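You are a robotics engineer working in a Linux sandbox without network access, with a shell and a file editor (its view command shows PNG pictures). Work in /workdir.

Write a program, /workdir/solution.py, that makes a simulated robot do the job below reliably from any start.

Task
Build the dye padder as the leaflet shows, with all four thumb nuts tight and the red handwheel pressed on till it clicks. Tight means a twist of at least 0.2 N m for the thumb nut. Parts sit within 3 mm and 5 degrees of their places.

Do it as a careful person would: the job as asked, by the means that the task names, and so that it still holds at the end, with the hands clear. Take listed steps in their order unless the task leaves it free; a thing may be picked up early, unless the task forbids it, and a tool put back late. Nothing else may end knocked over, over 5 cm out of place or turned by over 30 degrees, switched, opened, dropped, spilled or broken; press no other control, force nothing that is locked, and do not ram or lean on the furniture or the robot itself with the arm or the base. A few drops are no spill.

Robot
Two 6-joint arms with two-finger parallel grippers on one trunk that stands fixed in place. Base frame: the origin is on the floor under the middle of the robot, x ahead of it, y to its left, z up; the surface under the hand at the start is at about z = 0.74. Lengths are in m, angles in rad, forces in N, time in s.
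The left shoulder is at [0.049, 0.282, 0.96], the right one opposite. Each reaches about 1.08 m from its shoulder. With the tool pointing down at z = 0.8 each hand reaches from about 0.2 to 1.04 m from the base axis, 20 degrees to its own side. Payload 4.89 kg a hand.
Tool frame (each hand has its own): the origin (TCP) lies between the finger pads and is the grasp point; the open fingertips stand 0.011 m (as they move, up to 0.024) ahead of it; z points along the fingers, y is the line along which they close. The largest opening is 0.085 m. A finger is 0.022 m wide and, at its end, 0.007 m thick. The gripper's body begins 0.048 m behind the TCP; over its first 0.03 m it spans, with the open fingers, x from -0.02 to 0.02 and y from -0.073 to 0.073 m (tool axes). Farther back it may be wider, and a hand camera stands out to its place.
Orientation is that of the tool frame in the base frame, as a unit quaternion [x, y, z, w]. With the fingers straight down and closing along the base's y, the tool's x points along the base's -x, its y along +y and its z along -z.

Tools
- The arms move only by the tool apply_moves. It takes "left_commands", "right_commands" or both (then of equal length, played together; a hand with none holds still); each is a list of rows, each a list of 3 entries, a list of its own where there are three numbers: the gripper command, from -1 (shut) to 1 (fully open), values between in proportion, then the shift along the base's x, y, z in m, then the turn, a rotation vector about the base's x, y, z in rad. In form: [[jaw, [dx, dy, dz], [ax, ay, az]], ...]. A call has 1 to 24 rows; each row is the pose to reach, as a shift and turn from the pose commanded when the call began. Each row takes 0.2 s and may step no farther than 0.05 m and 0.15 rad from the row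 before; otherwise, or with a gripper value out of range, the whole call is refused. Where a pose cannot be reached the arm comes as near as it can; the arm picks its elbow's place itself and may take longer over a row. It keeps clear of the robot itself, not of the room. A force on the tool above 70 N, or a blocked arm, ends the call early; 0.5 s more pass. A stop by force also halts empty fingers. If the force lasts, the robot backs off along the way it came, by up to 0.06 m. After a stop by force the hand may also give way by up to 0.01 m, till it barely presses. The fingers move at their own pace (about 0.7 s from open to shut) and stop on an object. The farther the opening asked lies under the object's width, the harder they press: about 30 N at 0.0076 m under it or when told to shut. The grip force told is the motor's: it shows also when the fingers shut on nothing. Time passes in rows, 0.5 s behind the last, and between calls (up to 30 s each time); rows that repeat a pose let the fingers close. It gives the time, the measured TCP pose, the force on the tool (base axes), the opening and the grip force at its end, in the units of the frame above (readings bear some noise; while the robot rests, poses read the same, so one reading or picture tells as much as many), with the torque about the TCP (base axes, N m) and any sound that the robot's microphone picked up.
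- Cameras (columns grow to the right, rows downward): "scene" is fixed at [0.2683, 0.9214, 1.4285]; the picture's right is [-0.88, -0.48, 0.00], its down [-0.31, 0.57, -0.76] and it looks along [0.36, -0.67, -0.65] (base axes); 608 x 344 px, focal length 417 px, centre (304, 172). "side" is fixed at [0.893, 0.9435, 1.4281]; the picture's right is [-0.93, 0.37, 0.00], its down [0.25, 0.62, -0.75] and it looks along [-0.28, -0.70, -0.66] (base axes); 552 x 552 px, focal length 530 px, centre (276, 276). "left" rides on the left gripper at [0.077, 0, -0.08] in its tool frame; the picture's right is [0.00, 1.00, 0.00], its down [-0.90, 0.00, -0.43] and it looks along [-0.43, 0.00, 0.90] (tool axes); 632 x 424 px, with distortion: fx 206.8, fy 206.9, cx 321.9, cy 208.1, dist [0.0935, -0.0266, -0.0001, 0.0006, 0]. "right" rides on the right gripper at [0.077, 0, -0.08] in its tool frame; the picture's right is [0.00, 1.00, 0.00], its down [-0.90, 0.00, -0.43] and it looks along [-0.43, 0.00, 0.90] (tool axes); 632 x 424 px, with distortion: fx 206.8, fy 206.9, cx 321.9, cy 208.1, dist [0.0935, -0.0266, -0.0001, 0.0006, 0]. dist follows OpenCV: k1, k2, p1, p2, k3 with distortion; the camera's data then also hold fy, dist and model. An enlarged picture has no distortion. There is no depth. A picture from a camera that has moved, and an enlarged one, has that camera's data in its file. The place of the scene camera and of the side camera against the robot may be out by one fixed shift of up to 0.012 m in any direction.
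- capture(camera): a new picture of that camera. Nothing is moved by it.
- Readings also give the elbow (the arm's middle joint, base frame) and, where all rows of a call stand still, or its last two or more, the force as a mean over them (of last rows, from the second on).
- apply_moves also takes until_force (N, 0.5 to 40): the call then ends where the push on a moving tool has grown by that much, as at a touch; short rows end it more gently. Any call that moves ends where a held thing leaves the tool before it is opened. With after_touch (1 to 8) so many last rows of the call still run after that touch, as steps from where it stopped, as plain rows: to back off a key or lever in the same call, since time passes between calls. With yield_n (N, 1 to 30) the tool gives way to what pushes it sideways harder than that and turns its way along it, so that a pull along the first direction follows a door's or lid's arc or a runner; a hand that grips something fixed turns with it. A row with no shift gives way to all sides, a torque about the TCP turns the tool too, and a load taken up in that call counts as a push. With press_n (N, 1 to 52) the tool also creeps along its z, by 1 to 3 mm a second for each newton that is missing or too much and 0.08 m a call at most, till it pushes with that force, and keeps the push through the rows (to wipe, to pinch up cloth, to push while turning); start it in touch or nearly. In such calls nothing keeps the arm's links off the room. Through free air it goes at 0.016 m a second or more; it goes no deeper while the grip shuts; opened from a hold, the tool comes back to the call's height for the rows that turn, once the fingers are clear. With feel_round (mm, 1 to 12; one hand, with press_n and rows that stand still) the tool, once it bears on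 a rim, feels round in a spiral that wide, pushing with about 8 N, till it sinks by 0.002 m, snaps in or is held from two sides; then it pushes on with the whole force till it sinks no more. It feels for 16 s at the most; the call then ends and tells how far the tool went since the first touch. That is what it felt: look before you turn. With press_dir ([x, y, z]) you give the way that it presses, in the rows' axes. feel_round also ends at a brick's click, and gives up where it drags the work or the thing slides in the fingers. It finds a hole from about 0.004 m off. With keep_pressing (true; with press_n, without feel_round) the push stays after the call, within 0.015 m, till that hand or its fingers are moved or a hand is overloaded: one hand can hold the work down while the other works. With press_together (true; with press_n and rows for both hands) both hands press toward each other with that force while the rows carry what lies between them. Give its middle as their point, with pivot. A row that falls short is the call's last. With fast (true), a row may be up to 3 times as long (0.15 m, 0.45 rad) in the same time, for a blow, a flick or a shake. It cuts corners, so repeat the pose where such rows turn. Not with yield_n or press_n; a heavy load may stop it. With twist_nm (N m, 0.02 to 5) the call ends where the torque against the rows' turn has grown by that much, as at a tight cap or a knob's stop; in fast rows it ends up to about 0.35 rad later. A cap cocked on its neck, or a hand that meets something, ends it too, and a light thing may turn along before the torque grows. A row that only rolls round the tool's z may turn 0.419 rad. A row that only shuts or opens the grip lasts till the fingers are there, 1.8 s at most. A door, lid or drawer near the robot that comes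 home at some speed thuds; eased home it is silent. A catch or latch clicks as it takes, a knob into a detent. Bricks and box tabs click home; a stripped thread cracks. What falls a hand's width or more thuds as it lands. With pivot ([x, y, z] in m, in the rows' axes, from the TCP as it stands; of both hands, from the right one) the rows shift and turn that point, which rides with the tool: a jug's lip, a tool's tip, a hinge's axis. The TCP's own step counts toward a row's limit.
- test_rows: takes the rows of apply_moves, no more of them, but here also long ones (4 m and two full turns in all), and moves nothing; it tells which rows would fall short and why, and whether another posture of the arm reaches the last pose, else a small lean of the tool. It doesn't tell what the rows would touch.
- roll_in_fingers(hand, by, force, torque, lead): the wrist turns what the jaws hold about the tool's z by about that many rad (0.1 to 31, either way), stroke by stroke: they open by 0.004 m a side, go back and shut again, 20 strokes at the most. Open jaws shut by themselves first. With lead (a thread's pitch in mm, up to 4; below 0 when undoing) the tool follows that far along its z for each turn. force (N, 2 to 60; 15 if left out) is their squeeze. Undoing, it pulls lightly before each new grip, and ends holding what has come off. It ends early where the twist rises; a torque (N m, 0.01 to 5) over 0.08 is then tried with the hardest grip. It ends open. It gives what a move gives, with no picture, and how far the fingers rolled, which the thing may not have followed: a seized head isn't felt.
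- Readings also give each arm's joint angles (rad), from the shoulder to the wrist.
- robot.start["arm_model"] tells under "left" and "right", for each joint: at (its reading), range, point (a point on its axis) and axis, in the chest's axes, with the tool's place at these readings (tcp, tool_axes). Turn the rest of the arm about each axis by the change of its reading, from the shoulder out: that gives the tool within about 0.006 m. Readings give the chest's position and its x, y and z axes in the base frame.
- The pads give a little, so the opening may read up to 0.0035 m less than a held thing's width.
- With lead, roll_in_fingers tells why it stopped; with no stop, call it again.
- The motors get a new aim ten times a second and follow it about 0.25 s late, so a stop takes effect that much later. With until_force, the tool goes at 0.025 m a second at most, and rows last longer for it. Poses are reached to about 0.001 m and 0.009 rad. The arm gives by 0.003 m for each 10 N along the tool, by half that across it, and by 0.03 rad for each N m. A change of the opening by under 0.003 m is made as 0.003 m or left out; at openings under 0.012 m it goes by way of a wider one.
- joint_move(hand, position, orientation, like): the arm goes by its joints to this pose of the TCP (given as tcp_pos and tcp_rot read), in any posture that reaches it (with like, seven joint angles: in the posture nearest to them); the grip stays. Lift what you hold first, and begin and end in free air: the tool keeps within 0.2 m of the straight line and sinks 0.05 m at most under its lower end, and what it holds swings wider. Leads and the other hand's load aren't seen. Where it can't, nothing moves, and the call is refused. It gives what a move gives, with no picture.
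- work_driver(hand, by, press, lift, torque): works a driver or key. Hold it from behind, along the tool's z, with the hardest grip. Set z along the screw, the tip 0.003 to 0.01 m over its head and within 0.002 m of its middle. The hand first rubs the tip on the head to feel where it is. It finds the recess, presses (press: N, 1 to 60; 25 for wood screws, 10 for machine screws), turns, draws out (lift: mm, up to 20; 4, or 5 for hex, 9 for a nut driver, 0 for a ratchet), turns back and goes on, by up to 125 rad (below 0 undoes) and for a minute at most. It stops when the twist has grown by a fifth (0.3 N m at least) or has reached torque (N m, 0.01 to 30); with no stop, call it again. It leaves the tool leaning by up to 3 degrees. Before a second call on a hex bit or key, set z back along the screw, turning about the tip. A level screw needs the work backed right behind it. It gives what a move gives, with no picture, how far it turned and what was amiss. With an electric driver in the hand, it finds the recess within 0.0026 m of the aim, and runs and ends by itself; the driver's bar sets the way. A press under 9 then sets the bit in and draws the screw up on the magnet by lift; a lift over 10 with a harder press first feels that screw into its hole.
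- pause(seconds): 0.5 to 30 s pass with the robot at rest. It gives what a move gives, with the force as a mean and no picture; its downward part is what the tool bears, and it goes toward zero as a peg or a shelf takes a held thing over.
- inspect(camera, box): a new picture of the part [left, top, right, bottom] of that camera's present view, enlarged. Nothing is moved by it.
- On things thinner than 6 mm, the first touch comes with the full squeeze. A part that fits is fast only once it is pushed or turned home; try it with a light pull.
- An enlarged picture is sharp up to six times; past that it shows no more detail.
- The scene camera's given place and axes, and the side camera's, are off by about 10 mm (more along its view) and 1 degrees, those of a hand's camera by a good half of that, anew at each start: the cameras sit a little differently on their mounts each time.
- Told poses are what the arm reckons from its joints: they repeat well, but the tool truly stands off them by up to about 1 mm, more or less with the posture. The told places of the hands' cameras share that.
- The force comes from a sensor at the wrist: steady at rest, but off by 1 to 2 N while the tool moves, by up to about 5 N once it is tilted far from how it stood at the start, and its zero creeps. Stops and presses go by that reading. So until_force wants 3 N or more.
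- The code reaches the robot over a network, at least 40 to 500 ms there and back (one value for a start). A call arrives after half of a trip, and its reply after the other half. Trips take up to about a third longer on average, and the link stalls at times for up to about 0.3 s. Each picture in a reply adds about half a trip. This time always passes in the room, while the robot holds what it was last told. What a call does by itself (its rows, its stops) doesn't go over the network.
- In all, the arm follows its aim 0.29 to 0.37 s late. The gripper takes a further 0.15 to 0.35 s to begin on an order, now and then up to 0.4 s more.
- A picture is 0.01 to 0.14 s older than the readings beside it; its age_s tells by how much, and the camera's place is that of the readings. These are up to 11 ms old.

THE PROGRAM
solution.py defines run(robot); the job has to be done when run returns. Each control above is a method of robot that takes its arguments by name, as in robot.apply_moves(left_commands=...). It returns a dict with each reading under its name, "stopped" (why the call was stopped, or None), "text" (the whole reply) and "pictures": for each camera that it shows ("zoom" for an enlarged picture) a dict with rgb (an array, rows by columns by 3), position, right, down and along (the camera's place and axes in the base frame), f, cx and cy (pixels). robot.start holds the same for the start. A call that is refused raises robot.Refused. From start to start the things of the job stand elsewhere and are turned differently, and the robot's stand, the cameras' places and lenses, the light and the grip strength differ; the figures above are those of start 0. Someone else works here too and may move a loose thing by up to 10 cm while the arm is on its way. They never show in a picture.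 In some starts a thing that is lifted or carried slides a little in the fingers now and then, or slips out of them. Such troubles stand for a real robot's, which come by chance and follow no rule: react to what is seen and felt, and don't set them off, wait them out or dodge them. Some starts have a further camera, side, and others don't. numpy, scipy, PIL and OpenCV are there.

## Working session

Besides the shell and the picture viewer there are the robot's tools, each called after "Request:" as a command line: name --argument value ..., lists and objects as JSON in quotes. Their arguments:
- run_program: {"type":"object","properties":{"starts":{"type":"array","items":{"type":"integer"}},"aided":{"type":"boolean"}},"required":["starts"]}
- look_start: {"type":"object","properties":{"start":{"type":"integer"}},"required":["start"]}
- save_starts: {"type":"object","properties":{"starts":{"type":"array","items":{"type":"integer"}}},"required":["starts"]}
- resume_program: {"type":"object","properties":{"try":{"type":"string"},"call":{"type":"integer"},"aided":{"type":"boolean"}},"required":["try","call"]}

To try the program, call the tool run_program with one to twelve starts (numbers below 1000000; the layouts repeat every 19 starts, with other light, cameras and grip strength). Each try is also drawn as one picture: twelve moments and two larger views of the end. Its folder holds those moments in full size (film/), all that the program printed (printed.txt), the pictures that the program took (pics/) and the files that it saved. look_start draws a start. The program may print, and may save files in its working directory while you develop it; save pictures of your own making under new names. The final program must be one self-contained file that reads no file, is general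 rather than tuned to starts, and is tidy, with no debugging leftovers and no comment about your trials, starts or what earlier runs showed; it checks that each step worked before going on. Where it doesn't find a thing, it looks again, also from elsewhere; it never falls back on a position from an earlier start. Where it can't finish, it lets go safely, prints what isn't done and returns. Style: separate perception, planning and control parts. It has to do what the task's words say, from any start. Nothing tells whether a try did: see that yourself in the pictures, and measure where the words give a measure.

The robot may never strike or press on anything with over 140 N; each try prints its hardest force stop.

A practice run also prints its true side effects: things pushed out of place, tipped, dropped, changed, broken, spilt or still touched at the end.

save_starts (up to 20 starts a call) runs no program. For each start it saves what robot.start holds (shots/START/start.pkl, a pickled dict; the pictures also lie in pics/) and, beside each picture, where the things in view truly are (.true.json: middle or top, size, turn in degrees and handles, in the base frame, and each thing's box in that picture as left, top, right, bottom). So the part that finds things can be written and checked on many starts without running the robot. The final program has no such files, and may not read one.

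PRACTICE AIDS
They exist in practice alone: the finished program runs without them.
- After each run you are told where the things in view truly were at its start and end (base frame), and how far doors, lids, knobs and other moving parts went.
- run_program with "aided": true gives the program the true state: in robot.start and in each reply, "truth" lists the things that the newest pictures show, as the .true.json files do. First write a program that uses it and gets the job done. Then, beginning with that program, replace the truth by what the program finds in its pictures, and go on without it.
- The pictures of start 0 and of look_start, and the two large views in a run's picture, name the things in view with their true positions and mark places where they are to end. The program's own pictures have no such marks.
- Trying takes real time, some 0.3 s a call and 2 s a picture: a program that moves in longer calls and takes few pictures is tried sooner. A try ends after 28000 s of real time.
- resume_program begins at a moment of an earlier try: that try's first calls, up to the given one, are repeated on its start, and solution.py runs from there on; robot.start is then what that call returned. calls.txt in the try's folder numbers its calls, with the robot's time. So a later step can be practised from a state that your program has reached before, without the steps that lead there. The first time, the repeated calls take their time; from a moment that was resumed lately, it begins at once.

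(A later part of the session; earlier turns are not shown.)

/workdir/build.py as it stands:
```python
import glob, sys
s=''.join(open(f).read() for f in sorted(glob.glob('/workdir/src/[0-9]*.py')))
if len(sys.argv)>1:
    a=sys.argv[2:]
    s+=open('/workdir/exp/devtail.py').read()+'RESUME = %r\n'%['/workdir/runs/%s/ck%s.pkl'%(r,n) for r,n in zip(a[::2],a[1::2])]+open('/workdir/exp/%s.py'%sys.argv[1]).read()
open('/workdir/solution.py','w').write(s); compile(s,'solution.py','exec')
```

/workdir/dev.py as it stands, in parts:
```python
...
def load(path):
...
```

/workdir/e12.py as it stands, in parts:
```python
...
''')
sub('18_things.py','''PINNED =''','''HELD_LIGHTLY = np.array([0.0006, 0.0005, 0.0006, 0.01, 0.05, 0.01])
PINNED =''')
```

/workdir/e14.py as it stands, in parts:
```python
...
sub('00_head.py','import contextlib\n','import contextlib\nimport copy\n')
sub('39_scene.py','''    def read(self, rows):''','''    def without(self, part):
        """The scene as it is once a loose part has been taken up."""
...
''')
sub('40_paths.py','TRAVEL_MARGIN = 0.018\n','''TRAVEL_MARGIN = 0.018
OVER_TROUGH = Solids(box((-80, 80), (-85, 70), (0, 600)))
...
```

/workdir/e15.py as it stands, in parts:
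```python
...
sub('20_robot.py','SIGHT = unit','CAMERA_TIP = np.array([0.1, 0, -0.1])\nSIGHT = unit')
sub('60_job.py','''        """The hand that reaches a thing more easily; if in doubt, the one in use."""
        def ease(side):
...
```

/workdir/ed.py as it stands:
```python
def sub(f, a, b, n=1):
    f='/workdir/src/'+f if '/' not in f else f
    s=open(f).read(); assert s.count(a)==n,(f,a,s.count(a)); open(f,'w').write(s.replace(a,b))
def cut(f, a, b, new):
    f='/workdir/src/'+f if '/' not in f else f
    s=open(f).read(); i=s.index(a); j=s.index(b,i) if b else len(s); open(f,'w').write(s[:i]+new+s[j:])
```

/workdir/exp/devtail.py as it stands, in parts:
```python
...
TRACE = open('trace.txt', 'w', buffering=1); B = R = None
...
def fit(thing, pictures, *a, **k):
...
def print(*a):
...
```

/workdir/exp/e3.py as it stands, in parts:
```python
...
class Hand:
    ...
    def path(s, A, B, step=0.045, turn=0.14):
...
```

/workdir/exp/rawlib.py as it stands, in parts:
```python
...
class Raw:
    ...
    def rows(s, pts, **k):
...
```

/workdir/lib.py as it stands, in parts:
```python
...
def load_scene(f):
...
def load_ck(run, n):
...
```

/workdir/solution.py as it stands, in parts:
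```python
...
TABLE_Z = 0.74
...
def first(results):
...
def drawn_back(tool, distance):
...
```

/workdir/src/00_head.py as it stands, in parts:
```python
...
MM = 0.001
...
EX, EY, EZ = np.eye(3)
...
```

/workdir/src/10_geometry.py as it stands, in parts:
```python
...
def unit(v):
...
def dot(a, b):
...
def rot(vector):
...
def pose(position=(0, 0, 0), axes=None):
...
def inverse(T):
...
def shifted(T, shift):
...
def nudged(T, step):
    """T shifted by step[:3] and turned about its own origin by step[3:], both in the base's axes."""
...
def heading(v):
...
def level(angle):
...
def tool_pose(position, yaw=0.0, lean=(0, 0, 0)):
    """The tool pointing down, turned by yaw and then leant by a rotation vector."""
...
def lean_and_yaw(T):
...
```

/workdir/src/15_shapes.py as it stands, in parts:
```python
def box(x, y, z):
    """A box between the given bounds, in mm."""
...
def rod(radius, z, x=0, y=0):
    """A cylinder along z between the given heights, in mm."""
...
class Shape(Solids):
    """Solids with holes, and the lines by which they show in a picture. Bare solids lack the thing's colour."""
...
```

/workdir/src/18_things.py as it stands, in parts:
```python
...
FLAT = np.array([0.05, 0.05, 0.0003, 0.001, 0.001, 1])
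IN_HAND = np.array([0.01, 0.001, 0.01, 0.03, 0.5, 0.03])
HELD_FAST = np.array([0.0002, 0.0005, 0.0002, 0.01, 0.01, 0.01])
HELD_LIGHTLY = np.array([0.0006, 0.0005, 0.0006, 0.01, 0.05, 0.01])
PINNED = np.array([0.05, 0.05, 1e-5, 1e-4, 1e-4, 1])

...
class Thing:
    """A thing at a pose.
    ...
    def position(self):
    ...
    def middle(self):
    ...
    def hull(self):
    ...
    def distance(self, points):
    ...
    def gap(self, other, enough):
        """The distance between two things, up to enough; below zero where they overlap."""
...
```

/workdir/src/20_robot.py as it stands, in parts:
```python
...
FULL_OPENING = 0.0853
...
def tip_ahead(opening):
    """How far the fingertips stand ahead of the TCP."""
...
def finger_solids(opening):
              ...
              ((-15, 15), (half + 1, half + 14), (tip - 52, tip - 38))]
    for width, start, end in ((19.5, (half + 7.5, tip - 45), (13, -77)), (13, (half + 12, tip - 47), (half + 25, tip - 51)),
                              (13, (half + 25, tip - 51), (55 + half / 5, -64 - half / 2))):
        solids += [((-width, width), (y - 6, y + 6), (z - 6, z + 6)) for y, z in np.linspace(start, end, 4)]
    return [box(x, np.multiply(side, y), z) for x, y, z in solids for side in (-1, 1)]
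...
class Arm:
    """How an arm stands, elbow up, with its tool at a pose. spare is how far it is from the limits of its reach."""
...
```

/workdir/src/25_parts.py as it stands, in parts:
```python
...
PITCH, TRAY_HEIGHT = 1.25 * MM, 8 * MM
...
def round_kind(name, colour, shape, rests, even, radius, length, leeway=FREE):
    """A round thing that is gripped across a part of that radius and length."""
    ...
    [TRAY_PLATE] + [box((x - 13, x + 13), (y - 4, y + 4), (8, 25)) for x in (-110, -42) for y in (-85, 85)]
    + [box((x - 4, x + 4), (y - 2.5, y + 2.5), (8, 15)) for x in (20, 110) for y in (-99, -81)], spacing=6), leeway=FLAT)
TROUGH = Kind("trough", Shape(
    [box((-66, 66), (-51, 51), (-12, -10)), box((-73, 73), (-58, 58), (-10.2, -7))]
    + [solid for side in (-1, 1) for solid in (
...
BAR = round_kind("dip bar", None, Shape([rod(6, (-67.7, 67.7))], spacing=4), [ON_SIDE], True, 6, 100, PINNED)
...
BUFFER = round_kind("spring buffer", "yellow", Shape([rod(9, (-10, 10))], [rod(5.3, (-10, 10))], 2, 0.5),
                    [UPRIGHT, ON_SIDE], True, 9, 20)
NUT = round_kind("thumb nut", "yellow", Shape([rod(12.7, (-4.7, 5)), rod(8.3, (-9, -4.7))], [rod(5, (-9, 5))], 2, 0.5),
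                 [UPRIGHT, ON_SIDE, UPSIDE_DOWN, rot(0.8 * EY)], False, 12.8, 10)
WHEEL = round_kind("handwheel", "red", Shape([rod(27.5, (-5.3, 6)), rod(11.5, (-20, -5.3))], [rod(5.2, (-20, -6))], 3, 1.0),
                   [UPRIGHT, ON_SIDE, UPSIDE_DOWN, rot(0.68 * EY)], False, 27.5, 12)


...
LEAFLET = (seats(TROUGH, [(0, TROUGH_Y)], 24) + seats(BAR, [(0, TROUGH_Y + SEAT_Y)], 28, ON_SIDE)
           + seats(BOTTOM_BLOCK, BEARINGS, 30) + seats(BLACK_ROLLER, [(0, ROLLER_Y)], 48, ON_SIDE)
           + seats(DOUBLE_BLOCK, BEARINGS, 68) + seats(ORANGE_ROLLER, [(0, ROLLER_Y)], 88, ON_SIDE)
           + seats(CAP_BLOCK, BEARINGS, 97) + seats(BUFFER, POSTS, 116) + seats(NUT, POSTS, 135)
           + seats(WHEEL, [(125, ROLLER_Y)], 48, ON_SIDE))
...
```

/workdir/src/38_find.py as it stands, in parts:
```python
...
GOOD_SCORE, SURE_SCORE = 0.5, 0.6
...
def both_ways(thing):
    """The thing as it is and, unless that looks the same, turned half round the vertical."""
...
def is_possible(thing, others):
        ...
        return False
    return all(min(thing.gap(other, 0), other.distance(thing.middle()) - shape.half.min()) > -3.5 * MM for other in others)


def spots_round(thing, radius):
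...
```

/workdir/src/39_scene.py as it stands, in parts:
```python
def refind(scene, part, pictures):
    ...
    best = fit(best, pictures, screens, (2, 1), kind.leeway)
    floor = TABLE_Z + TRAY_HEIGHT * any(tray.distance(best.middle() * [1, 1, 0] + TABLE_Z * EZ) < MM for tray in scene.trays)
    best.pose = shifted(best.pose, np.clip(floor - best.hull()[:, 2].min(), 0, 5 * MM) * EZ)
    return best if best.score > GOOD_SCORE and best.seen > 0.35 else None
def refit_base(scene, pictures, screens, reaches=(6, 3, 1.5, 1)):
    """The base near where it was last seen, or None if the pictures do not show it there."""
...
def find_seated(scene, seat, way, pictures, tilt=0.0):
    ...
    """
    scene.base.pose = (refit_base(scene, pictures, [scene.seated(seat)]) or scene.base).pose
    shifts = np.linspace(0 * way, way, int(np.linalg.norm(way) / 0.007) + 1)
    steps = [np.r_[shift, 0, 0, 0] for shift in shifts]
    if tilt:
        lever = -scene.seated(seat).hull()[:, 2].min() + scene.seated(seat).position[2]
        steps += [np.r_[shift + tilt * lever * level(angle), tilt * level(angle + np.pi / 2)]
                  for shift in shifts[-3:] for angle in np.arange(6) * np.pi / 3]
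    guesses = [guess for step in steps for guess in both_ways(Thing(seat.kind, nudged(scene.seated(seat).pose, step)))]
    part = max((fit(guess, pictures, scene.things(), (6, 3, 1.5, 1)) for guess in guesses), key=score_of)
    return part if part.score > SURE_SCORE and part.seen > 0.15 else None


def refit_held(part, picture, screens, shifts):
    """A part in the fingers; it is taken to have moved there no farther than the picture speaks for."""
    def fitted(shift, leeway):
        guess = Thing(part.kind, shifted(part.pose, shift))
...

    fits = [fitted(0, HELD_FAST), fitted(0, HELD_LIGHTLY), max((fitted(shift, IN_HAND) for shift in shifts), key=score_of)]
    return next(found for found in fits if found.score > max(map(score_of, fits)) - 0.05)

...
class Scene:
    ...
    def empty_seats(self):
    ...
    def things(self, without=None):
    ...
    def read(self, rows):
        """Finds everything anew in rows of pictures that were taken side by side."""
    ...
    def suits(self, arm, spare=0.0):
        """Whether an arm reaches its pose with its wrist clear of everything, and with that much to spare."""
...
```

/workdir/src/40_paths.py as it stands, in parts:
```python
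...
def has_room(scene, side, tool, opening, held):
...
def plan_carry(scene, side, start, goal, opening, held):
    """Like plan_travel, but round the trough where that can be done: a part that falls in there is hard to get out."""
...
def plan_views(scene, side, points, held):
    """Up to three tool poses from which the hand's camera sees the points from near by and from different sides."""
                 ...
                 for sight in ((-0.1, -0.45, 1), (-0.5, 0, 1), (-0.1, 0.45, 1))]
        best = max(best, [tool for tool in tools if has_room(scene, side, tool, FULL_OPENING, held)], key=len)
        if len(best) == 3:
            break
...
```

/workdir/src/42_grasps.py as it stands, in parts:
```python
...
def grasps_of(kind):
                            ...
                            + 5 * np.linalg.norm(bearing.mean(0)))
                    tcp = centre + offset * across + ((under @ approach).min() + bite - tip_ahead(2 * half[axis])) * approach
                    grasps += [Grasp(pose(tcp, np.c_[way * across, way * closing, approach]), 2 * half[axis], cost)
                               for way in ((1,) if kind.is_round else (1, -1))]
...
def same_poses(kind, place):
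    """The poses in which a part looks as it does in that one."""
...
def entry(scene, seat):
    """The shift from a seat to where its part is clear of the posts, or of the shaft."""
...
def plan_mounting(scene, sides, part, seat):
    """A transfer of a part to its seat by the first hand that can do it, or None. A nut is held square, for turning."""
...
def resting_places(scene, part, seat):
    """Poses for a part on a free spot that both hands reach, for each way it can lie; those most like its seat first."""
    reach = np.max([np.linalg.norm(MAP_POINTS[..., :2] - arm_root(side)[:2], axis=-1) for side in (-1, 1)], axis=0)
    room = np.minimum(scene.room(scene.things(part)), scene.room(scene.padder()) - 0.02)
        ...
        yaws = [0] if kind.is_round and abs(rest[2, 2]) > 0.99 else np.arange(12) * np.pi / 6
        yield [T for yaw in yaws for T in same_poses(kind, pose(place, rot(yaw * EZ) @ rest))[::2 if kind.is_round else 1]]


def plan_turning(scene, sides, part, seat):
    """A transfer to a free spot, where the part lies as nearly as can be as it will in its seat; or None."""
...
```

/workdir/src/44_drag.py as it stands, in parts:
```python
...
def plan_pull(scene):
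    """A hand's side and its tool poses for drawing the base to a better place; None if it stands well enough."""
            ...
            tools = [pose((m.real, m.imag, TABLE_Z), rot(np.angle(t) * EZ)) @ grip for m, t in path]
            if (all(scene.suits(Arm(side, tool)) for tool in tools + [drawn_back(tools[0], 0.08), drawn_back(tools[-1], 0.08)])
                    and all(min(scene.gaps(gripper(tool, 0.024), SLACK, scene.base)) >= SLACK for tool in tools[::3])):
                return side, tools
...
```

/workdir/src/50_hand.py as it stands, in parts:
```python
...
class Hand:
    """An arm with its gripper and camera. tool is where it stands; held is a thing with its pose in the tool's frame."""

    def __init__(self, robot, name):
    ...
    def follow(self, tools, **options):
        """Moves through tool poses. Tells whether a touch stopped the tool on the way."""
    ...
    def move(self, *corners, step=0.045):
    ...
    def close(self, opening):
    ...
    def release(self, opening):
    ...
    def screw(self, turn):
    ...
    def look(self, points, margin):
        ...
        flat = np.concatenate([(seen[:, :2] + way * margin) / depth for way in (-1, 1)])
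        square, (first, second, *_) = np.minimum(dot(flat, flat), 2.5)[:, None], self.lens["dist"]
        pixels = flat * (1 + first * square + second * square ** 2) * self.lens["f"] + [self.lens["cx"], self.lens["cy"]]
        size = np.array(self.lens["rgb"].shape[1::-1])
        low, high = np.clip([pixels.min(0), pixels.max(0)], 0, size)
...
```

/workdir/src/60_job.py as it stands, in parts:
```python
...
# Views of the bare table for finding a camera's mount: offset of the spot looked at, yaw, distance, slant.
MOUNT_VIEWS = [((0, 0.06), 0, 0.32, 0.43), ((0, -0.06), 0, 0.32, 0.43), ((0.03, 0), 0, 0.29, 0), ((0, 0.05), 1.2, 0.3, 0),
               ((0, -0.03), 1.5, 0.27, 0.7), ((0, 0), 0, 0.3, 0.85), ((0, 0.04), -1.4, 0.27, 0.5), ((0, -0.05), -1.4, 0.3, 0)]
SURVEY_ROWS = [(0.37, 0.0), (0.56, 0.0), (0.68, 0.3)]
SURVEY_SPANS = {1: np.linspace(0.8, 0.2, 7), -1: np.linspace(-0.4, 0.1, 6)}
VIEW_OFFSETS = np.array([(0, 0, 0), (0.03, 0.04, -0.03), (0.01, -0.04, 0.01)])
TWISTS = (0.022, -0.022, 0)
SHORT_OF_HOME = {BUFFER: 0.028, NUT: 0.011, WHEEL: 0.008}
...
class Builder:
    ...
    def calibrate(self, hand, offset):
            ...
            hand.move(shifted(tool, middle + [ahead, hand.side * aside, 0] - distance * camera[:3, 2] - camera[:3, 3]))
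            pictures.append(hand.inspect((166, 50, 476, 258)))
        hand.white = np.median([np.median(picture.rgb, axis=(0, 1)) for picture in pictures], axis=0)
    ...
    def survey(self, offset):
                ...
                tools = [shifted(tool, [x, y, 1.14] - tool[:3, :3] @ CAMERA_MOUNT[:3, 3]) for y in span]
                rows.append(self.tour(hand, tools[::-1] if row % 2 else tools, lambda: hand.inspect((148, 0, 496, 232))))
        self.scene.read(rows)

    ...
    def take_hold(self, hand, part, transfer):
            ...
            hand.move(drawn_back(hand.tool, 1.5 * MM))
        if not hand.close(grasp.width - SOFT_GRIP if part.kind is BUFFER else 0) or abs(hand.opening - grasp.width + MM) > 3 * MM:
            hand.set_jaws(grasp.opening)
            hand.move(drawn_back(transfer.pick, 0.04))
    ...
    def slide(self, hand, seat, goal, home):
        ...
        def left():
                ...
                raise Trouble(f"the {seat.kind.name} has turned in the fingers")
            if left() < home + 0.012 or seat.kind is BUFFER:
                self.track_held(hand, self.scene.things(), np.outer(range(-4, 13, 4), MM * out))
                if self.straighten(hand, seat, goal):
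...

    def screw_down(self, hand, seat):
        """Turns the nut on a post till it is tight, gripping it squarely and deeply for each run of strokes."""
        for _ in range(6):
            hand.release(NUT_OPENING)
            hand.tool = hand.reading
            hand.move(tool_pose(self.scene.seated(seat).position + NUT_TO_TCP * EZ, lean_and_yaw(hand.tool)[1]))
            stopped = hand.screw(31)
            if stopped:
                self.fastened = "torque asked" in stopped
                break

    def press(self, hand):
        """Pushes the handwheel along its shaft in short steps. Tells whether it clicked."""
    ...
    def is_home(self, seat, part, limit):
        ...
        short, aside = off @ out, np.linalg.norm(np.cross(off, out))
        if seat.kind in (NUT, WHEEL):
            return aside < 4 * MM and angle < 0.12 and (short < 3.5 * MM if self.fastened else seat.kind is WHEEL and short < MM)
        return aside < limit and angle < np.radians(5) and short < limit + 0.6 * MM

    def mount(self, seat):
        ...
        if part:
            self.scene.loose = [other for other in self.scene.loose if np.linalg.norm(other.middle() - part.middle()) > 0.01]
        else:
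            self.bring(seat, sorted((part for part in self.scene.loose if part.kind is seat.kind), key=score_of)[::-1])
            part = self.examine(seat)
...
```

```bash
cd /workdir && grep -h "turns too hard" runs/0*/trace.txt | cut -c1-330; grep -B3 -A22 "turns too hard" runs/026_start294/trace.txt | cut -c1-260; cat shots/0/pics/000_left.true.json | head -c 900
```

```text
1136 roll_in_fingers right 0 ['hand', 'by', 'torque', 'lead'] t=2319.7 real 157.7 F[0.1, -1.3, 1.1] M[0.2, 0.0, 0.01] w0.038 g0.0 p[0.4217, 0.0357, 0.8911] {'stopped': 'it turns too hard, or the strokes slip, at about 0.25 N m', 'fingers rolled': 5.044, 'strokes': 6} 
1133 apply_moves right 2 [] t=2208.0 real 1.7 F[0.3, -0.8, 0.7] M[0.15, 0.04, 0.0] w0.038 g0.0 p[0.4228, 0.036, 0.8915]  
1134 roll_in_fingers right 0 ['hand', 'by', 'torque', 'lead'] t=2270.7 real 148.8 F[-0.6, -0.9, 0.9] M[0.14, -0.07, 0.01] w0.038 g0.1 p[0.4216, 0.0354, 0.8904] {'fingers rolled': 15.708, 'strokes': 6} 
1135 apply_moves right 2 [] t=2271.8 real 1.7 F[-0.1, -1.0, 1.0] M[0.16, -0.02, 0.02] w0.038 g0.0 p[0.4227, 0.0355, 0.8915]  
1136 roll_in_fingers right 0 ['hand', 'by', 'torque', 'lead'] t=2319.7 real 157.7 F[0.1, -1.3, 1.1] M[0.2, 0.0, 0.01] w0.038 g0.0 p[0.4217, 0.0357, 0.8911] {'stopped': 'it turns too hard, or the strokes slip, at about 0.25 N m', 'fingers rolled': 5.044, 'strok
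1137 apply_moves right 1 [] t=2320.9 real 1.7 F[-0.1, -1.5, 1.1] M[0.22, -0.02, 0.01] w0.046 g0.1 p[0.4217, 0.0357, 0.8911]  
1138 apply_moves right 3 [] t=2322.1 real 1.7 F[-0.3, -1.3, 0.6] M[0.21, -0.05, 0.0] w0.046 g0.0 p[0.4214, 0.0358, 0.913]  
1139 apply_moves right 1 [] t=2323.6 real 2.2 F[-0.2, -1.4, 0.6] M[0.23, -0.03, 0.0] w0.0851 g0.1 p[0.4214, 0.0358, 0.913]  
1140 apply_moves right 7 [] t=2325.7 real 3.8 F[-0.2, -1.3, 0.7] M[0.22, -0.04, 0.0] w0.0851 g0.1 p[0.4304, 0.1264, 0.9387]  
1141 inspect right 0 [] t=None real 1.6 FNone MNone wNone gNone pNone  
1142 apply_moves right 3 [] t=2327.0 real 1.9 F[-0.1, -0.3, 1.1] M[0.07, 0.0, 0.0] w0.0851 g0.0 p[0.4266, 0.0382, 0.9366]  
1143 inspect right 0 [] t=None real 1.3 FNone MNone wNone gNone pNone  
1144 apply_moves right 3 [] t=2328.3 real 1.6 F[-0.7, -1.0, 0.9] M[0.17, -0.1, 0.01] w0.0851 g0.0 p[0.5129, 0.0219, 0.9389]  
1145 inspect right 0 [] t=None real 1.3 FNone MNone wNone gNone pNone  
  refit_base base 0.78 seen 0.24 moved [-0.4 -0.4 -0.1 -0.   0.  -0.7]
SEATED 17 thumb nut 0.83 seen 1.00 [0.1 0.5 1.5] 1.6 mm 1.7 deg
1146 apply_moves right 1 [] t=2329.9 real 1.8 F[-0.1, -1.3, 0.4] M[0.22, -0.04, 0.03] w0.0376 g0.1 p[0.5125, 0.022, 0.939]  
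1147 apply_moves right 4 [] t=2331.4 real 1.8 F[0.3, -0.9, 1.4] M[0.17, 0.03, 0.03] w0.0376 g0.1 p[0.422, 0.036, 0.9377]  
1148 apply_moves right 16 ['until_force'] t=2335.3 real 5.1 F[-0.4, -1.1, 1.4] M[0.18, -0.06, 0.04] w0.0376 g0.1 p[0.4224, 0.036, 0.8916]  
1149 apply_moves right 2 [] t=2336.3 real 1.5 F[-0.4, -0.9, 1.4] M[0.14, -0.06, 0.04] w0.0376 g0.1 p[0.4224, 0.035, 0.8906]  
1150 roll_in_fingers right 0 ['hand', 'by', 'torque', 'lead'] t=2348.8 real 40.9 F[-0.1, -1.0, 0.9] M[0.17, -0.02, 0.04] w0.038 g0.0 p[0.422, 0.0357, 0.8907] {'stopped': 'the twist at the wrist rose to the torque asked for', 'fingers rolled': 0.157, 'strokes':
1151 apply_moves right 1 [] t=2350.0 real 1.5 F[-0.1, -1.5, 0.8] M[0.23, -0.01, 0.04] w0.046 g0.1 p[0.422, 0.0357, 0.8907]  
1152 apply_moves right 4 [] t=2351.5 real 1.9 F[0.1, -1.8, 0.3] M[0.29, 0.01, 0.0] w0.046 g0.0 p[0.4218, 0.0357, 0.9377]  
1152 17 MENDED
1153 apply_moves right 1 [] t=2352.9 real 1.7 F[-0.3, -1.8, 0.5] M[0.28, -0.04, 0.0] w0.0851 g0.0 p[0.4218, 0.0357, 0.9377]  
1154 apply_moves right 4 [] t=2354.3 real 1.9 F[-0.3, -1.7, 0.9] M[0.26, -0.07, 0.01] w0.0851 g0.0 p[0.4301, 0.1261, 0.939]  
1155 inspect right 0 [] t=None real 1.2 FNone MNone wNone gNone pNone  
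{"time_s": 0.0, "things": [{"name": "padder base", "centre": [0.585, 0.237, 0.81], "size": [0.206, 0.155, 0.14], "yaw": 58.0, "tilt": 0, "foot_top_z": [0.74, 0.88], "box": [239, 100, 396, 249]}, {"name": "dye trough", "centre": [0.829, 0.609, 0.759], "size": [0.146, 0.116, 0.024], "yaw": 177.0, "tilt": 5, "foot_top_z": [0.74, 0.778], "box": [460, 258, 548, 319]}, {"name": "dip bar", "centre": [0.746, 0.461, 0.754], "size": [0.012, 0.012, 0.136], "yaw": 90.0, "tilt": 90, "foot_top_z": [0.747, 0.76], "box": [424, 224, 437, 255]}, {"name": "bottom bearing block", "centre": [0.791, 0.095, 0.75], "size": [0.02, 0.08, 0.036], "yaw": -91.0, "tilt": 90, "foot_top_z": [0.74, 0.76], "box": [239, 251, 265, 287]}, {"name": "bottom bearing block", "centre": [0.666, -0.198, 0.766], "size": [0.02, 0.08, 0.036], "yaw": -144.0, "tilt": 0, "foot_top_z": [0.748, 0.784], "box": [41, 203, 98, 243]}, {"name":
```

```bash
cd /workdir && cat > e16.py <<'EOF'
from ed import *
# 1 bar
sub('60_job.py', "            if left() < home + 0.012 or seat.kind is BUFFER:\n", "            if seat.kind is not BAR and (left() < home + 0.012 or seat.kind is BUFFER):\n")
# 2 snug
sub('18_things.py', "PINNED =", "SNUG = np.array([0.002, 0.002, 0.001, 0.005, 0.005, 0.005])\nPINNED =")
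cut('39_scene.py', "    scene.base.pose = (refit_base(scene, pictures, [scene.seated(seat)])", "def refit_held", '''    scene.base.pose = (refit_base(scene, pictures, [scene.seated(seat)]) or scene.base).pose
    seated, shifts = scene.seated(seat), np.linspace(0 * way, way, int(np.linalg.norm(way) / 0.007) + 1)
    steps = [np.r_[shift, 0, 0, 0] for shift in shifts]
    if tilt:
        lever = seated.position[2] - seated.hull()[:, 2].min()
        steps += [np.r_[shift + tilt * lever * level(angle), tilt * level(angle + np.pi / 2)]
                  for shift in shifts[-3:] for angle in np.arange(6) * np.pi / 3]
    guesses = [guess for step in steps for guess in both_ways(Thing(seat.kind, nudged(seated.pose, step)))]
    loose = max((fit(guess, pictures, scene.things(), (6, 3, 1.5, 1)) for guess in guesses), key=score_of)
    snug = fit(seated, pictures, scene.things(), (3, 1.5, 1), SNUG)
    part = snug if snug.score > loose.score - 0.03 else loose
    return part if part.score > GOOD_SCORE and part.seen > 0.15 else None


''')
# 3 views
sub('40_paths.py', "        best = max(best, [tool for tool in tools if has_room(scene, side, tool, FULL_OPENING, held)], key=len)\n",
 "        clear = [tool for tool in tools if all(has_room(scene, side, tool, gap, held) for gap in (FULL_OPENING, 0.02))]\n        best = max(best, clear, key=len)\n")
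# 5 nuts
cut('60_job.py', "    def screw_down(", "    def press(", '''    def screw_down(self, hand, seat):
        """Turns the nut on a post, gripped squarely and deeply, till two runs of strokes in a row find it tight."""
        stops = [""]
        while len(stops) < 8 and not all(stops[-2:]):
            hand.release(NUT_OPENING)
            hand.tool = hand.reading
            hand.move(tool_pose(self.scene.seated(seat).position + NUT_TO_TCP * EZ, lean_and_yaw(hand.tool)[1]))
            stops.append(hand.screw(31))
        self.fastened = any("torque asked" in stop for stop in stops[-2:])

''')
sub('60_job.py', '''        if seat.kind in (NUT, WHEEL):
            return aside < 4 * MM and angle < 0.12 and (short < 3.5 * MM if self.fastened else seat.kind is WHEEL and short < MM)
''', '''        if seat.kind in (BUFFER, NUT, WHEEL):
            deep = short < 4.5 * MM if self.fastened or seat.kind is BUFFER else seat.kind is WHEEL and short < MM
            return deep and aside < 4 * MM and angle < 0.12
''')
EOF
python e16.py && python build.py && awk 'length>120{print FILENAME": "FNR": "length}' src/*.py; grep -n "way, tilt" src/60_job.py; python - <<'EOF'
from lib import *
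import re
# base score / orientation in re-surveys with mounted parts
for f in sorted(glob.glob('runs/02[26]_start*/trace.txt')):
    t=open(f).read()
    for m in re.finditer(r'FOUND base ([\d.]+) \((.*?)\).*\nCHECKPOINT (\d+) surveyed filled (\d+)',t):
        if int(m.group(4))>0:
            sc,_=load_ck(f.split('/')[1],int(m.group(3))); print(f.split('/')[1],m.group(3),m.group(4),m.group(1),m.group(2),'%.0f'%np.degrees(heading(sc.base.pose[:3,0])))
EOF
```

```text
src/20_robot.py: 24: 124
src/25_parts.py: 47: 121
src/25_parts.py: 66: 124
src/38_find.py: 130: 123
src/39_scene.py: 9: 125
src/39_scene.py: 45: 123
src/42_grasps.py: 47: 125
src/42_grasps.py: 135: 121
src/42_grasps.py: 144: 123
src/44_drag.py: 69: 127
src/50_hand.py: 12: 121
src/50_hand.py: 115: 121
src/60_job.py: 8: 122
src/60_job.py: 9: 126
src/60_job.py: 73: 121
src/60_job.py: 172: 130
src/60_job.py: 408: 125
130:        for way, tilt in ((0 * EZ, 0), farthest):
022_start191 550 10 0.55 407 217 741 2
022_start192 857 18 0.55 417 270 740 164
022_start192 952 18 0.57 417 270 740 164
022_start193 383 5 0.63 436 182 740 30
022_start193 853 14 0.61 416 -61 740 77
022_start193 1048 16 0.59 415 -63 740 77
022_start194 705 14 0.53 522 104 740 -103
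022_start194 988 17 0.52 521 105 740 -103
022_start194 1074 17 0.52 521 104 740 -103
022_start194 1160 17 0.52 522 104 740 -103
022_start194 1246 17 0.53 521 105 740 -103
022_start197 566 11 0.55 420 194 740 18
022_start197 706 13 0.52 420 193 740 18
022_start197 786 13 0.50 420 194 740 18
022_start197 866 13 0.54 420 194 740 18
022_start197 946 13 0.53 420 193 740 18
022_start200 743 13 0.53 471 226 740 155
022_start200 835 13 0.61 471 227 741 155
022_start200 927 13 0.59 471 227 741 155
022_start200 1019 13 0.53 471 227 740 155
022_start201 716 14 0.51 515 185 741 152
022_start201 810 14 0.50 516 185 740 152
022_start201 995 16 0.50 516 185 740 151
022_start201 1137 17 0.49 515 185 740 151
022_start201 1223 17 0.50 515 185 740 151
022_start201 1309 17 0.52 516 185 740 151
022_start201 1395 17 0.50 515 185 740 151
022_start205 532 10 0.51 422 269 740 148
022_start205 839 16 0.53 421 269 740 147
022_start205 925 16 0.52 421 269 740 148
022_start205 1011 16 0.54 420 269 740 148
022_start206 666 15 0.51 532 144 740 132
022_start207 666 14 0.54 553 86 740 -130
022_start207 901 17 0.57 553 86 740 -130
022_start207 987 17 0.55 553 86 740 -130
022_start207 1073 17 0.54 553 86 740 -130
022_start207 1159 17 0.57 552 86 740 -130
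026_start289 406 5 0.65 527 101 740 -108
026_start291 340 3 0.73 450 174 740 17
026_start291 829 15 0.58 450 174 740 17
026_start292 568 9 0.55 420 186 740 54
026_start292 973 18 0.55 420 187 741 54
026_start293 410 6 0.63 521 101 740 -111
026_start293 526 6 0.64 484 -142 740 -85
026_start293 620 6 0.63 485 -143 740 -85
026_start293 1108 17 0.54 485 -143 740 -85
026_start294 291 2 0.71 534 163 740 147
026_start294 412 2 0.76 477 -43 740 97
026_start294 518 2 0.74 477 -43 740 97
026_start294 850 9 0.60 477 -43 740 97
026_start295 645 13 0.57 493 220 740 150
026_start295 938 18 0.63 492 219 741 150
026_start295 1052 18 0.63 492 219 741 150
026_start295 1166 18 0.57 492 220 741 150
026_start295 1280 18 0.63 492 219 741 150
026_start295 1394 18 0.61 492 219 741 150
026_start297 678 13 0.50 464 156 740 -122
026_start299 509 4 0.62 463 217 740 168
026_start299 998 17 0.54 462 217 740 168
026_start303 611 12 0.54 485 167 740 -161
026_start303 805 15 0.57 485 166 741 -161
```

```bash
cd /workdir && cat > e17.py <<'EOF'
from ed import *
sub('20_robot.py', '''    for width, start, end in ((19.5, (half + 7.5, tip - 45), (13, -77)), (13, (half + 12, tip - 47), (half + 25, tip - 51)),
                              (13, (half + 25, tip - 51), (55 + half / 5, -64 - half / 2))):
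''', '''    links = [(19.5, (half + 7.5, tip - 45), (13, -77)), (13, (half + 12, tip - 47), (half + 25, tip - 51)),
             (13, (half + 25, tip - 51), (55 + half / 5, -64 - half / 2))]
    for width, start, end in links:
''')
sub('25_parts.py', '''    + [box((x - 4, x + 4), (y - 2.5, y + 2.5), (8, 15)) for x in (20, 110) for y in (-99, -81)], spacing=6), leeway=FLAT)
''', '''    + [box((x - 4, x + 4), (y - 2.5, y + 2.5), (8, 15)) for x in (20, 110) for y in (-99, -81)],
    spacing=6), leeway=FLAT)
''')
sub('25_parts.py', '''WHEEL = round_kind("handwheel", "red", Shape([rod(27.5, (-5.3, 6)), rod(11.5, (-20, -5.3))], [rod(5.2, (-20, -6))], 3, 1.0),
''', '''WHEEL = round_kind("handwheel", "red",
                   Shape([rod(27.5, (-5.3, 6)), rod(11.5, (-20, -5.3))], [rod(5.2, (-20, -6))], 3, 1.0),
''')
sub('38_find.py', '''    return all(min(thing.gap(other, 0), other.distance(thing.middle()) - shape.half.min()) > -3.5 * MM for other in others)
''', '''    return all(min(thing.gap(other, 0), other.distance(thing.middle()) - shape.half.min()) > -3.5 * MM
               for other in others)
''')
sub('39_scene.py', '''    floor = TABLE_Z + TRAY_HEIGHT * any(tray.distance(best.middle() * [1, 1, 0] + TABLE_Z * EZ) < MM for tray in scene.trays)
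''', '''    foot = np.r_[best.middle()[:2], TABLE_Z]
    floor = TABLE_Z + TRAY_HEIGHT * any(tray.distance(foot) < MM for tray in scene.trays)
''')
sub('39_scene.py', '''    fits = [fitted(0, HELD_FAST), fitted(0, HELD_LIGHTLY), max((fitted(shift, IN_HAND) for shift in shifts), key=score_of)]
''', '''    slid = max((fitted(shift, IN_HAND) for shift in shifts), key=score_of)
    fits = [fitted(0, HELD_FAST), fitted(0, HELD_LIGHTLY), slid]
''')
sub('42_grasps.py', '''                    tcp = centre + offset * across + ((under @ approach).min() + bite - tip_ahead(2 * half[axis])) * approach
''', '''                    ahead = (under @ approach).min() + bite - tip_ahead(2 * half[axis])
                    tcp = centre + offset * across + ahead * approach
''')
sub('42_grasps.py', '''    """Poses for a part on a free spot that both hands reach, for each way it can lie; those most like its seat first."""
''', '''    """Poses on a free spot that both hands reach, for each way a part can lie; those most like its seat first."""
''')
sub('42_grasps.py', '''        yield [T for yaw in yaws for T in same_poses(kind, pose(place, rot(yaw * EZ) @ rest))[::2 if kind.is_round else 1]]
''', '''        every = 2 if kind.is_round else 1
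        yield [T for yaw in yaws for T in same_poses(kind, pose(place, rot(yaw * EZ) @ rest))[::every]]
''')
sub('44_drag.py', '''            if (all(scene.suits(Arm(side, tool)) for tool in tools + [drawn_back(tools[0], 0.08), drawn_back(tools[-1], 0.08)])
''', '''            above = [drawn_back(tools[0], 0.08), drawn_back(tools[-1], 0.08)]
            if (all(scene.suits(Arm(side, tool)) for tool in tools + above)
''')
sub('50_hand.py', '''    """An arm with its gripper and camera. tool is where it stands; held is a thing with its pose in the tool's frame."""
''', '''    """An arm with its gripper and camera. tool is where it stands; held is a thing, posed in the tool's frame."""
''')
sub('50_hand.py', '''        square, (first, second, *_) = np.minimum(dot(flat, flat), 2.5)[:, None], self.lens["dist"]
        pixels = flat * (1 + first * square + second * square ** 2) * self.lens["f"] + [self.lens["cx"], self.lens["cy"]]
''', '''        square, (k1, k2, *_) = np.minimum(dot(flat, flat), 2.5)[:, None], self.lens["dist"]
        pixels = flat * (1 + k1 * square + k2 * square ** 2) * self.lens["f"] + [self.lens["cx"], self.lens["cy"]]
''')
sub('60_job.py', '''MOUNT_VIEWS = [((0, 0.06), 0, 0.32, 0.43), ((0, -0.06), 0, 0.32, 0.43), ((0.03, 0), 0, 0.29, 0), ((0, 0.05), 1.2, 0.3, 0),
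               ((0, -0.03), 1.5, 0.27, 0.7), ((0, 0), 0, 0.3, 0.85), ((0, 0.04), -1.4, 0.27, 0.5), ((0, -0.05), -1.4, 0.3, 0)]
''', '''MOUNT_VIEWS = [((0, 0.06), 0, 0.32, 0.43), ((0, -0.06), 0, 0.32, 0.43), ((0.03, 0), 0, 0.29, 0),
               ((0, 0.05), 1.2, 0.3, 0), ((0, -0.03), 1.5, 0.27, 0.7), ((0, 0), 0, 0.3, 0.85),
               ((0, 0.04), -1.4, 0.27, 0.5), ((0, -0.05), -1.4, 0.3, 0)]
''')
sub('60_job.py', '''                rows.append(self.tour(hand, tools[::-1] if row % 2 else tools, lambda: hand.inspect((148, 0, 496, 232))))
''', '''                rows.append(self.tour(hand, tools[::-1] if row % 2 else tools, lambda: hand.inspect(SURVEY_BOX)))
''')
sub('60_job.py', '''hand.inspect((166, 50, 476, 258))''', '''hand.inspect(MOUNT_BOX)''')
sub('60_job.py', '''SURVEY_ROWS = [''', '''# The parts of a hand camera's view that are enlarged for that and for the survey, in pixels.
MOUNT_BOX, SURVEY_BOX = (166, 50, 476, 258), (148, 0, 496, 232)
# The survey: the camera's x and lean for each row of pictures, its y for each hand, and shifts for further looks.
SURVEY_ROWS = [''')
sub('60_job.py', '''TWISTS = (''', '''# Turns that free a part which catches on the posts, and how far from its seat a part may be let go of or fastened.
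TWISTS = (''')
sub('60_job.py', '''        if not hand.close(grasp.width - SOFT_GRIP if part.kind is BUFFER else 0) or abs(hand.opening - grasp.width + MM) > 3 * MM:
''', '''        grips = hand.close(grasp.width - SOFT_GRIP if part.kind is BUFFER else 0)
        if not grips or abs(hand.opening - grasp.width + MM) > 3 * MM:
''')
sub('60_job.py', '''            self.scene.loose = [other for other in self.scene.loose if np.linalg.norm(other.middle() - part.middle()) > 0.01]
''', '''            self.scene.loose = [other for other in self.scene.loose
                                if np.linalg.norm(other.middle() - part.middle()) > 0.01]
''')
EOF
python e17.py; for f in src/10_geometry.py src/15_shapes.py src/18_things.py; do echo "$f"; head -c 260 $f | cat -A | head -8; tail -c 120 $f | cat -A; done; python build.py; awk 'length>120{print FILENAME": "FNR": "length}' src/*.py; grep -n -A3 -B3 "^def box\|^FREE" solution.py
```

```text
src/10_geometry.py
# ---------------------------------------------------------------------------------------------$
# Geometry$
# ---------------------------------------------------------------------------------------------$
$
DOWN = np.diag([-1.0, 1.0, -1.0])$
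$
$
def unit(v):$
) @ DOWN)$
$
$
def lean_and_yaw(T):$
    lean = turn_onto(-EZ, T[:3, 2])$
    return lean, heading(rot(-lean) @ -T[:3, 0])$
$
$
src/15_shapes.py
$
$
def box(x, y, z):$
    """A box between the given bounds, in mm."""$
    bounds = np.sort([x, y, z], axis=1) * MM$
    return np.r_[bounds.mean(1), np.ptp(bounds, axis=1) / 2, 0]$
$
$
      seen = ~self.hides(points, eye, -0.2 * MM - self.chamfer)$
        return points[seen], across[seen], border[seen]$
src/18_things.py
$
$
FREE = np.array([0.05, 0.05, 0.05, 1, 1, 1])$
FLAT = np.array([0.05, 0.05, 0.0003, 0.001, 0.001, 1])$
IN_HAND = np.array([0.01, 0.001, 0.01, 0.03, 0.5, 0.03])$
HELD_FAST = np.array([0.0002, 0.0005, 0.0002, 0.01, 0.01, 0.01])$
HELD_LIGHTLY = np.array([0.0006, 0.0ce)[3:]) for T in self.pose @ self.kind.alike]$
        return np.linalg.norm(self.position - place[:3, 3]), min(angles)$
127-
128-
129-
130:def box(x, y, z):
131-    """A box between the given bounds, in mm."""
132-    bounds = np.sort([x, y, z], axis=1) * MM
133-    return np.r_[bounds.mean(1), np.ptp(bounds, axis=1) / 2, 0]
--
235-        return points[seen], across[seen], border[seen]
236-
237-
238:FREE = np.array([0.05, 0.05, 0.05, 1, 1, 1])
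239-FLAT = np.array([0.05, 0.05, 0.0003, 0.001, 0.001, 1])
240-IN_HAND = np.array([0.01, 0.001, 0.01, 0.03, 0.5, 0.03])
241-HELD_FAST = np.array([0.0002, 0.0005, 0.0002, 0.01, 0.01, 0.01])
```

```bash
cd /workdir && cat > e18.py <<'EOF'
from ed import *
sub('15_shapes.py', '\n\ndef box(x, y, z):', '''# ---------------------------------------------------------------------------------------------
# Models: shapes and things
# ---------------------------------------------------------------------------------------------

def box(x, y, z):''')
sub('18_things.py', 'FREE = np', '# Leeways: how far a fit may shift a thing along three axes and turn it about them.\nFREE = np')
EOF
python e18.py
cat > exp/m2.py <<'EOF'
def true_nut(hand):
    r = R.capture(camera=hand.name); T = r.get('truth') or []; T = T.get('things', []) if isinstance(T, dict) else T
    T = [t for t in T if 'nut' in t['name'] and np.linalg.norm(np.subtract(t['centre'], hand.reading[:3, 3])[:2]) < 0.01]
    return (T[0]['yaw'], T[0]['centre'][2]) if T else None
_screw = Hand.screw
def screw(self, turn):
    s = _screw(self, turn)
    if s:
        try: TRACE.write(f'NUTSTOP {true_nut(self)} {s}\n')
        except Exception as e: TRACE.write(f'NUTSTOP failed {e!r}\n')
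    return s
Hand.screw = screw
def check_nuts(b):
    for n in (14, 17):
        seat = LEAFLET[n]; way = 0.045 * EZ; hand = b.reach_over(seat, NUT_OPENING, way[2] + NUT_TO_TCP); hand.move(shifted(hand.tool, -way))
        hand.follow([hand.tool] * 3); m0 = R.last[hand.name + '_moment'][2]; y0 = true_nut(hand); hand.close(0)
        t0 = hand.tool = hand.reading; out = []
        for k in range(0, 15):
            hand.follow([nudged(t0, np.r_[0, 0, 0, -0.03 * k * EZ])] * 4); m = R.last[hand.name + '_moment'][2] - m0; y = true_nut(hand)
            turned = (y0[0] - y[0] + 180) % 360 - 180 if y and y0 else -99
            out.append('%.2f/%.0f/%.1f' % (m, turned, hand.opening * 1000))
            if abs(m) > 0.45 or turned >= 6: break
        print('NUT', n, ' '.join(out)); b.let_go(hand, way)
    b.withdraw()
def main(b):
    if not b.build(): check_nuts(b)
EOF
python build.py m2
cat > t64.py <<'EOF'
from lib import *
import os
for run in sorted(glob.glob('runs/026_start*'))[int(sys.argv[1])::2]:
    cks=sorted(int(os.path.basename(f)[2:-4]) for f in glob.glob(run+'/ck*.pkl')); done=set(); out=[]
    for c in cks:
        d=pickle.load(open(f'{run}/ck{c}.pkl','rb'))
        if d['n'] in done or d['n'] not in (1,4,7,8,13,17,18) or not d['base']: continue
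        done.add(d['n']); sc=load_scene(f'{run}/ck{c}.pkl'); seat=sc.empty_seats()[0]
        parts=[p for p in sc.loose if p.kind is seat.kind]
        views='v%s'%[len(plan_views(sc,s,sc.seated(seat).hull(),None)) for s in (1,-1)]
        if not parts: continue
        t=plan_mounting(sc,(-1,1),parts[0],seat)
        if not t: out.append(f'{d["n"]}:turn {bool(plan_turning(sc,(-1,1),parts[0],seat))} {views}'); continue
        sc.loose.remove(parts[0]); held=Thing(seat.kind,inverse(t.grasp.tool)); way=entry(sc,seat)
        goal=shifted(t.goal,way+.01*unit(way))@t.grasp.tool; start=shifted(t.pick,.04*EZ)
        try: path=plan_carry(sc,t.side,start,goal,t.grasp.width,held)
        except Trouble as e: out.append(f'{d["n"]}:FAIL'); continue
        out.append('%d:%+d %s'%(d['n'],t.side,views))
    print(run[5:],' | '.join(out),flush=True)
EOF
export OMP_NUM_THREADS=1; (timeout 500 python t64.py 0 > /tmp/a0 2>&1; timeout 200 python t55.py 0 >> /tmp/a0 2>&1) & (timeout 500 python t64.py 1 > /tmp/a1 2>&1; timeout 200 python t55.py 1 >> /tmp/a1 2>&1); wait; cat /tmp/a0 /tmp/a1
```

```text
026_start287 1:+1 v[3, 3] | 4:+1 v[3, 3] | 7:+1 v[3, 3] | 8:turn True v[3, 3] | 13:-1 v[3, 3] | 17:-1 v[3, 3] | 18:-1 v[3, 3]
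026_start290 1:+1 v[3, 3] | 4:+1 v[3, 3] | 7:+1 v[3, 3] | 8:-1 v[3, 3] | 13:-1 v[3, 3] | 17:-1 v[3, 3] | 18:-1 v[3, 3]
026_start292 1:+1 v[3, 3] | 4:+1 v[3, 3] | 7:+1 v[3, 3] | 8:-1 v[3, 3] | 13:-1 v[3, 3] | 17:-1 v[3, 3] | 18:-1 v[3, 3]
026_start294 1:+1 v[3, 3] | 4:+1 v[3, 3] | 7:-1 v[3, 3] | 8:-1 v[3, 3] | 13:-1 v[3, 3] | 17:-1 v[3, 3] | 18:-1 v[3, 3]
026_start297 1:+1 v[3, 3] | 4:+1 v[3, 3] | 7:+1 v[3, 3] | 8:-1 v[3, 3] | 13:-1 v[3, 3] | 17:-1 v[3, 3] | 18:-1 v[3, 3]
026_start300 1:+1 v[3, 3] | 4:+1 v[3, 3] | 7:+1 v[3, 3] | 8:-1 v[3, 3] | 13:-1 v[3, 3] | 17:-1 v[3, 3] | 18:-1 v[3, 3]
0 [0.59 0.24] >[0.43 0.18] yaw 48 cost 0.00  spare 120/120 105/82 120/110 120/78
2 [0.58 0.29] >[0.42 0.19] yaw -150 cost 0.00  spare 120/105 120/120 96/75 120/110
4 [0.81 0.3 ] >[0.51 0.25]>[0.52 0.11] yaw -93 cost 0.00  spare 120/120 120/101 120/120 120/120
6 [0.71 0.26] >[0.45 0.17] yaw 15 cost 0.01  spare 120/107 86/67 120/120 120/98
8 [0.64 0.26] >[0.53 0.09] yaw -116 cost 0.00  spare 120/120 120/109 120/120 120/120
10 [0.63 0.25] >[0.49 0.24] yaw 152 cost 0.07  spare 120/91 120/120 94/36 91/49
12 [0.71 0.29] >[0.47 0.26]>[0.46 0.15] yaw -106 cost 0.06  spare 120/117 120/109 120/120 120/120
14 [0.61 0.29] >[0.48 0.29]>[0.41 0.2 ]>[0.39 0.22] yaw -128 cost 0.11  spare 106/47 120/100 88/62 120/113
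16 [0.53 0.14]  yaw 132 cost 0.05  spare 120/120 120/120 120/120 120/120
18 [0.61 0.19] >[0.48 0.16] yaw -162 cost 0.00  spare 120/102 120/120 120/120 120/120
026_start289 1:+1 v[3, 3] | 4:+1 v[3, 3] | 7:+1 v[3, 3] | 8:-1 v[3, 3] | 13:-1 v[3, 3] | 17:turn True v[3, 3] | 18:-1 v[3, 3]
026_start291 1:+1 v[3, 3] | 4:+1 v[3, 3] | 7:+1 v[3, 3] | 8:-1 v[3, 3] | 13:-1 v[3, 3] | 17:turn True v[3, 3] | 18:+1 v[3, 3]
026_start293 1:+1 v[3, 3] | 4:+1 v[3, 3] | 7:+1 v[3, 3] | 8:-1 v[3, 3] | 13:-1 v[3, 3] | 18:-1 v[3, 3]
026_start295 1:+1 v[3, 3] | 4:+1 v[3, 3] | 7:+1 v[3, 3] | 8:-1 v[3, 3] | 13:-1 v[3, 3] | 17:-1 v[3, 3] | 18:+1 v[3, 2]
026_start299 1:+1 v[3, 3] | 4:+1 v[3, 3] | 7:+1 v[3, 3] | 8:-1 v[3, 3] | 13:-1 v[3, 3] | 17:-1 v[3, 3] | 18:turn True v[3, 2]
026_start303 1:+1 v[3, 3] | 4:+1 v[3, 3] | 7:-1 v[3, 3] | 8:-1 v[3, 3] | 13:-1 v[3, 3] | 17:-1 v[3, 3] | 18:-1 v[3, 3]
1 [0.63 0.24] >[0.44 0.22]>[0.43 0.19] yaw -155 cost 0.00  spare 120/105 120/120 93/73 120/108
3 [0.61 0.27] >[0.45 0.16] yaw 29 cost 0.00  spare 120/120 108/92 120/120 120/102
5 [0.72 0.34] >[0.43 0.18] yaw -141 cost 0.00  spare 120/106 120/120 118/95 120/120
7 [0.59 0.26] >[0.42 0.18] yaw 51 cost 0.00  spare 120/112 100/68 120/116 115/60
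9 [0.75 0.17] >[0.53 0.17] yaw 152 cost 0.00  spare 120/112 120/120 120/111 120/120
11 [0.7  0.28] >[0.51 0.21]>[0.52 0.19] yaw 148 cost 0.08  spare 120/116 120/120 120/91 120/105
13 [0.57 0.31] >[0.38 0.2 ]>[0.38 0.11] yaw 75 cost 0.15  spare 120/107 113/53 120/105 84/66
15 [0.52 0.28] >[0.42 0.2 ] yaw -149 cost 0.00  spare 120/97 120/120 97/77 120/115
17 [0.64 0.17] >[0.55 0.08] yaw -128 cost 0.00  spare 120/113 120/107 120/120 120/120
```

```bash
cd /workdir && cat > t65.py <<'EOF'
from lib import *
import os,re
best={}
for d in sorted(glob.glob('runs/0*_start*')):
    if not os.path.exists(d+'/trace.txt'): continue
    m=re.search(r'CHECKPOINT (\d+) surveyed filled 0',open(d+'/trace.txt').read())
    if m and int(m.group(1))<130: best[int(d.split('start')[1])%19]=(d[5:],int(m.group(1)))
for lay in range(int(sys.argv[1]),19,2):
    sc,_=load_ck(*best[lay])
    for k in range(5):
        pull=plan_pull(sc)
        if not pull: break
        side,tools=pull; sc.base.pose=tools[-1]@inverse(inverse(sc.base.pose)@tools[0])
    sc.filled=LEAFLET[:18]; sc.loose=[p for p in sc.loose if p.kind is WHEEL]; w=sc.loose[0]; seat=LEAFLET[18]; s=f'{lay} '
    for k in range(3):
        ts=[plan_mounting(sc,(side,),w,seat) for side in (1,-1)]
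        s+=' '.join('-' if not t else 'cost %.2f spare %.0f'%(t.cost,1000*Arm(t.side,t.goal@t.grasp.tool).spare) for t in ts)
        if any(ts): break
        t=plan_turning(sc,(1,-1),w,seat)
        if not t: s+=' NO TURN'; break
        w.pose=t.goal; s+=' >turned> '
    print(s,flush=True)
EOF
export OMP_NUM_THREADS=1; python t65.py 0 > /tmp/a0 2>&1 & python t65.py 1 > /tmp/a1 2>&1; wait; cat /tmp/a0 /tmp/a1; grep -n "CHECKPOINT" runs/026_start299/trace.txt | tail -3
```

```text
0 cost 1.27 spare 70 cost 2.15 spare 29
2 cost 2.16 spare 36 cost 1.75 spare 68
4 cost 1.74 spare 103 cost 1.73 spare 96
6 cost 1.72 spare 116 -
8 cost 1.21 spare 114 cost 1.11 spare 120
10 cost 1.99 spare 52 -
12 cost 1.73 spare 99 cost 1.68 spare 106
14 cost 1.73 spare 33 cost 1.61 spare 91
16 cost 1.86 spare 33 -
18 cost 1.63 spare 49 cost 1.78 spare 82
1 cost 1.82 spare 37 cost 1.76 spare 53
3 cost 1.25 spare 114 cost 1.78 spare 21
5 cost 1.14 spare 91 cost 1.07 spare 81
7 cost 1.09 spare 117 cost 1.50 spare 85
9 cost 1.98 spare 41 cost 1.08 spare 57
11 - - >turned> cost 0.59 spare 56 cost 0.64 spare 89
13 cost 1.64 spare 38 -
15 cost 2.02 spare 40 cost 1.78 spare 77
17 cost 1.88 spare 94 cost 1.56 spare 114
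1260:CHECKPOINT 998 drawn filled 17
1311:CHECKPOINT 1039  filled 18
1385:CHECKPOINT 1097  filled 19
```

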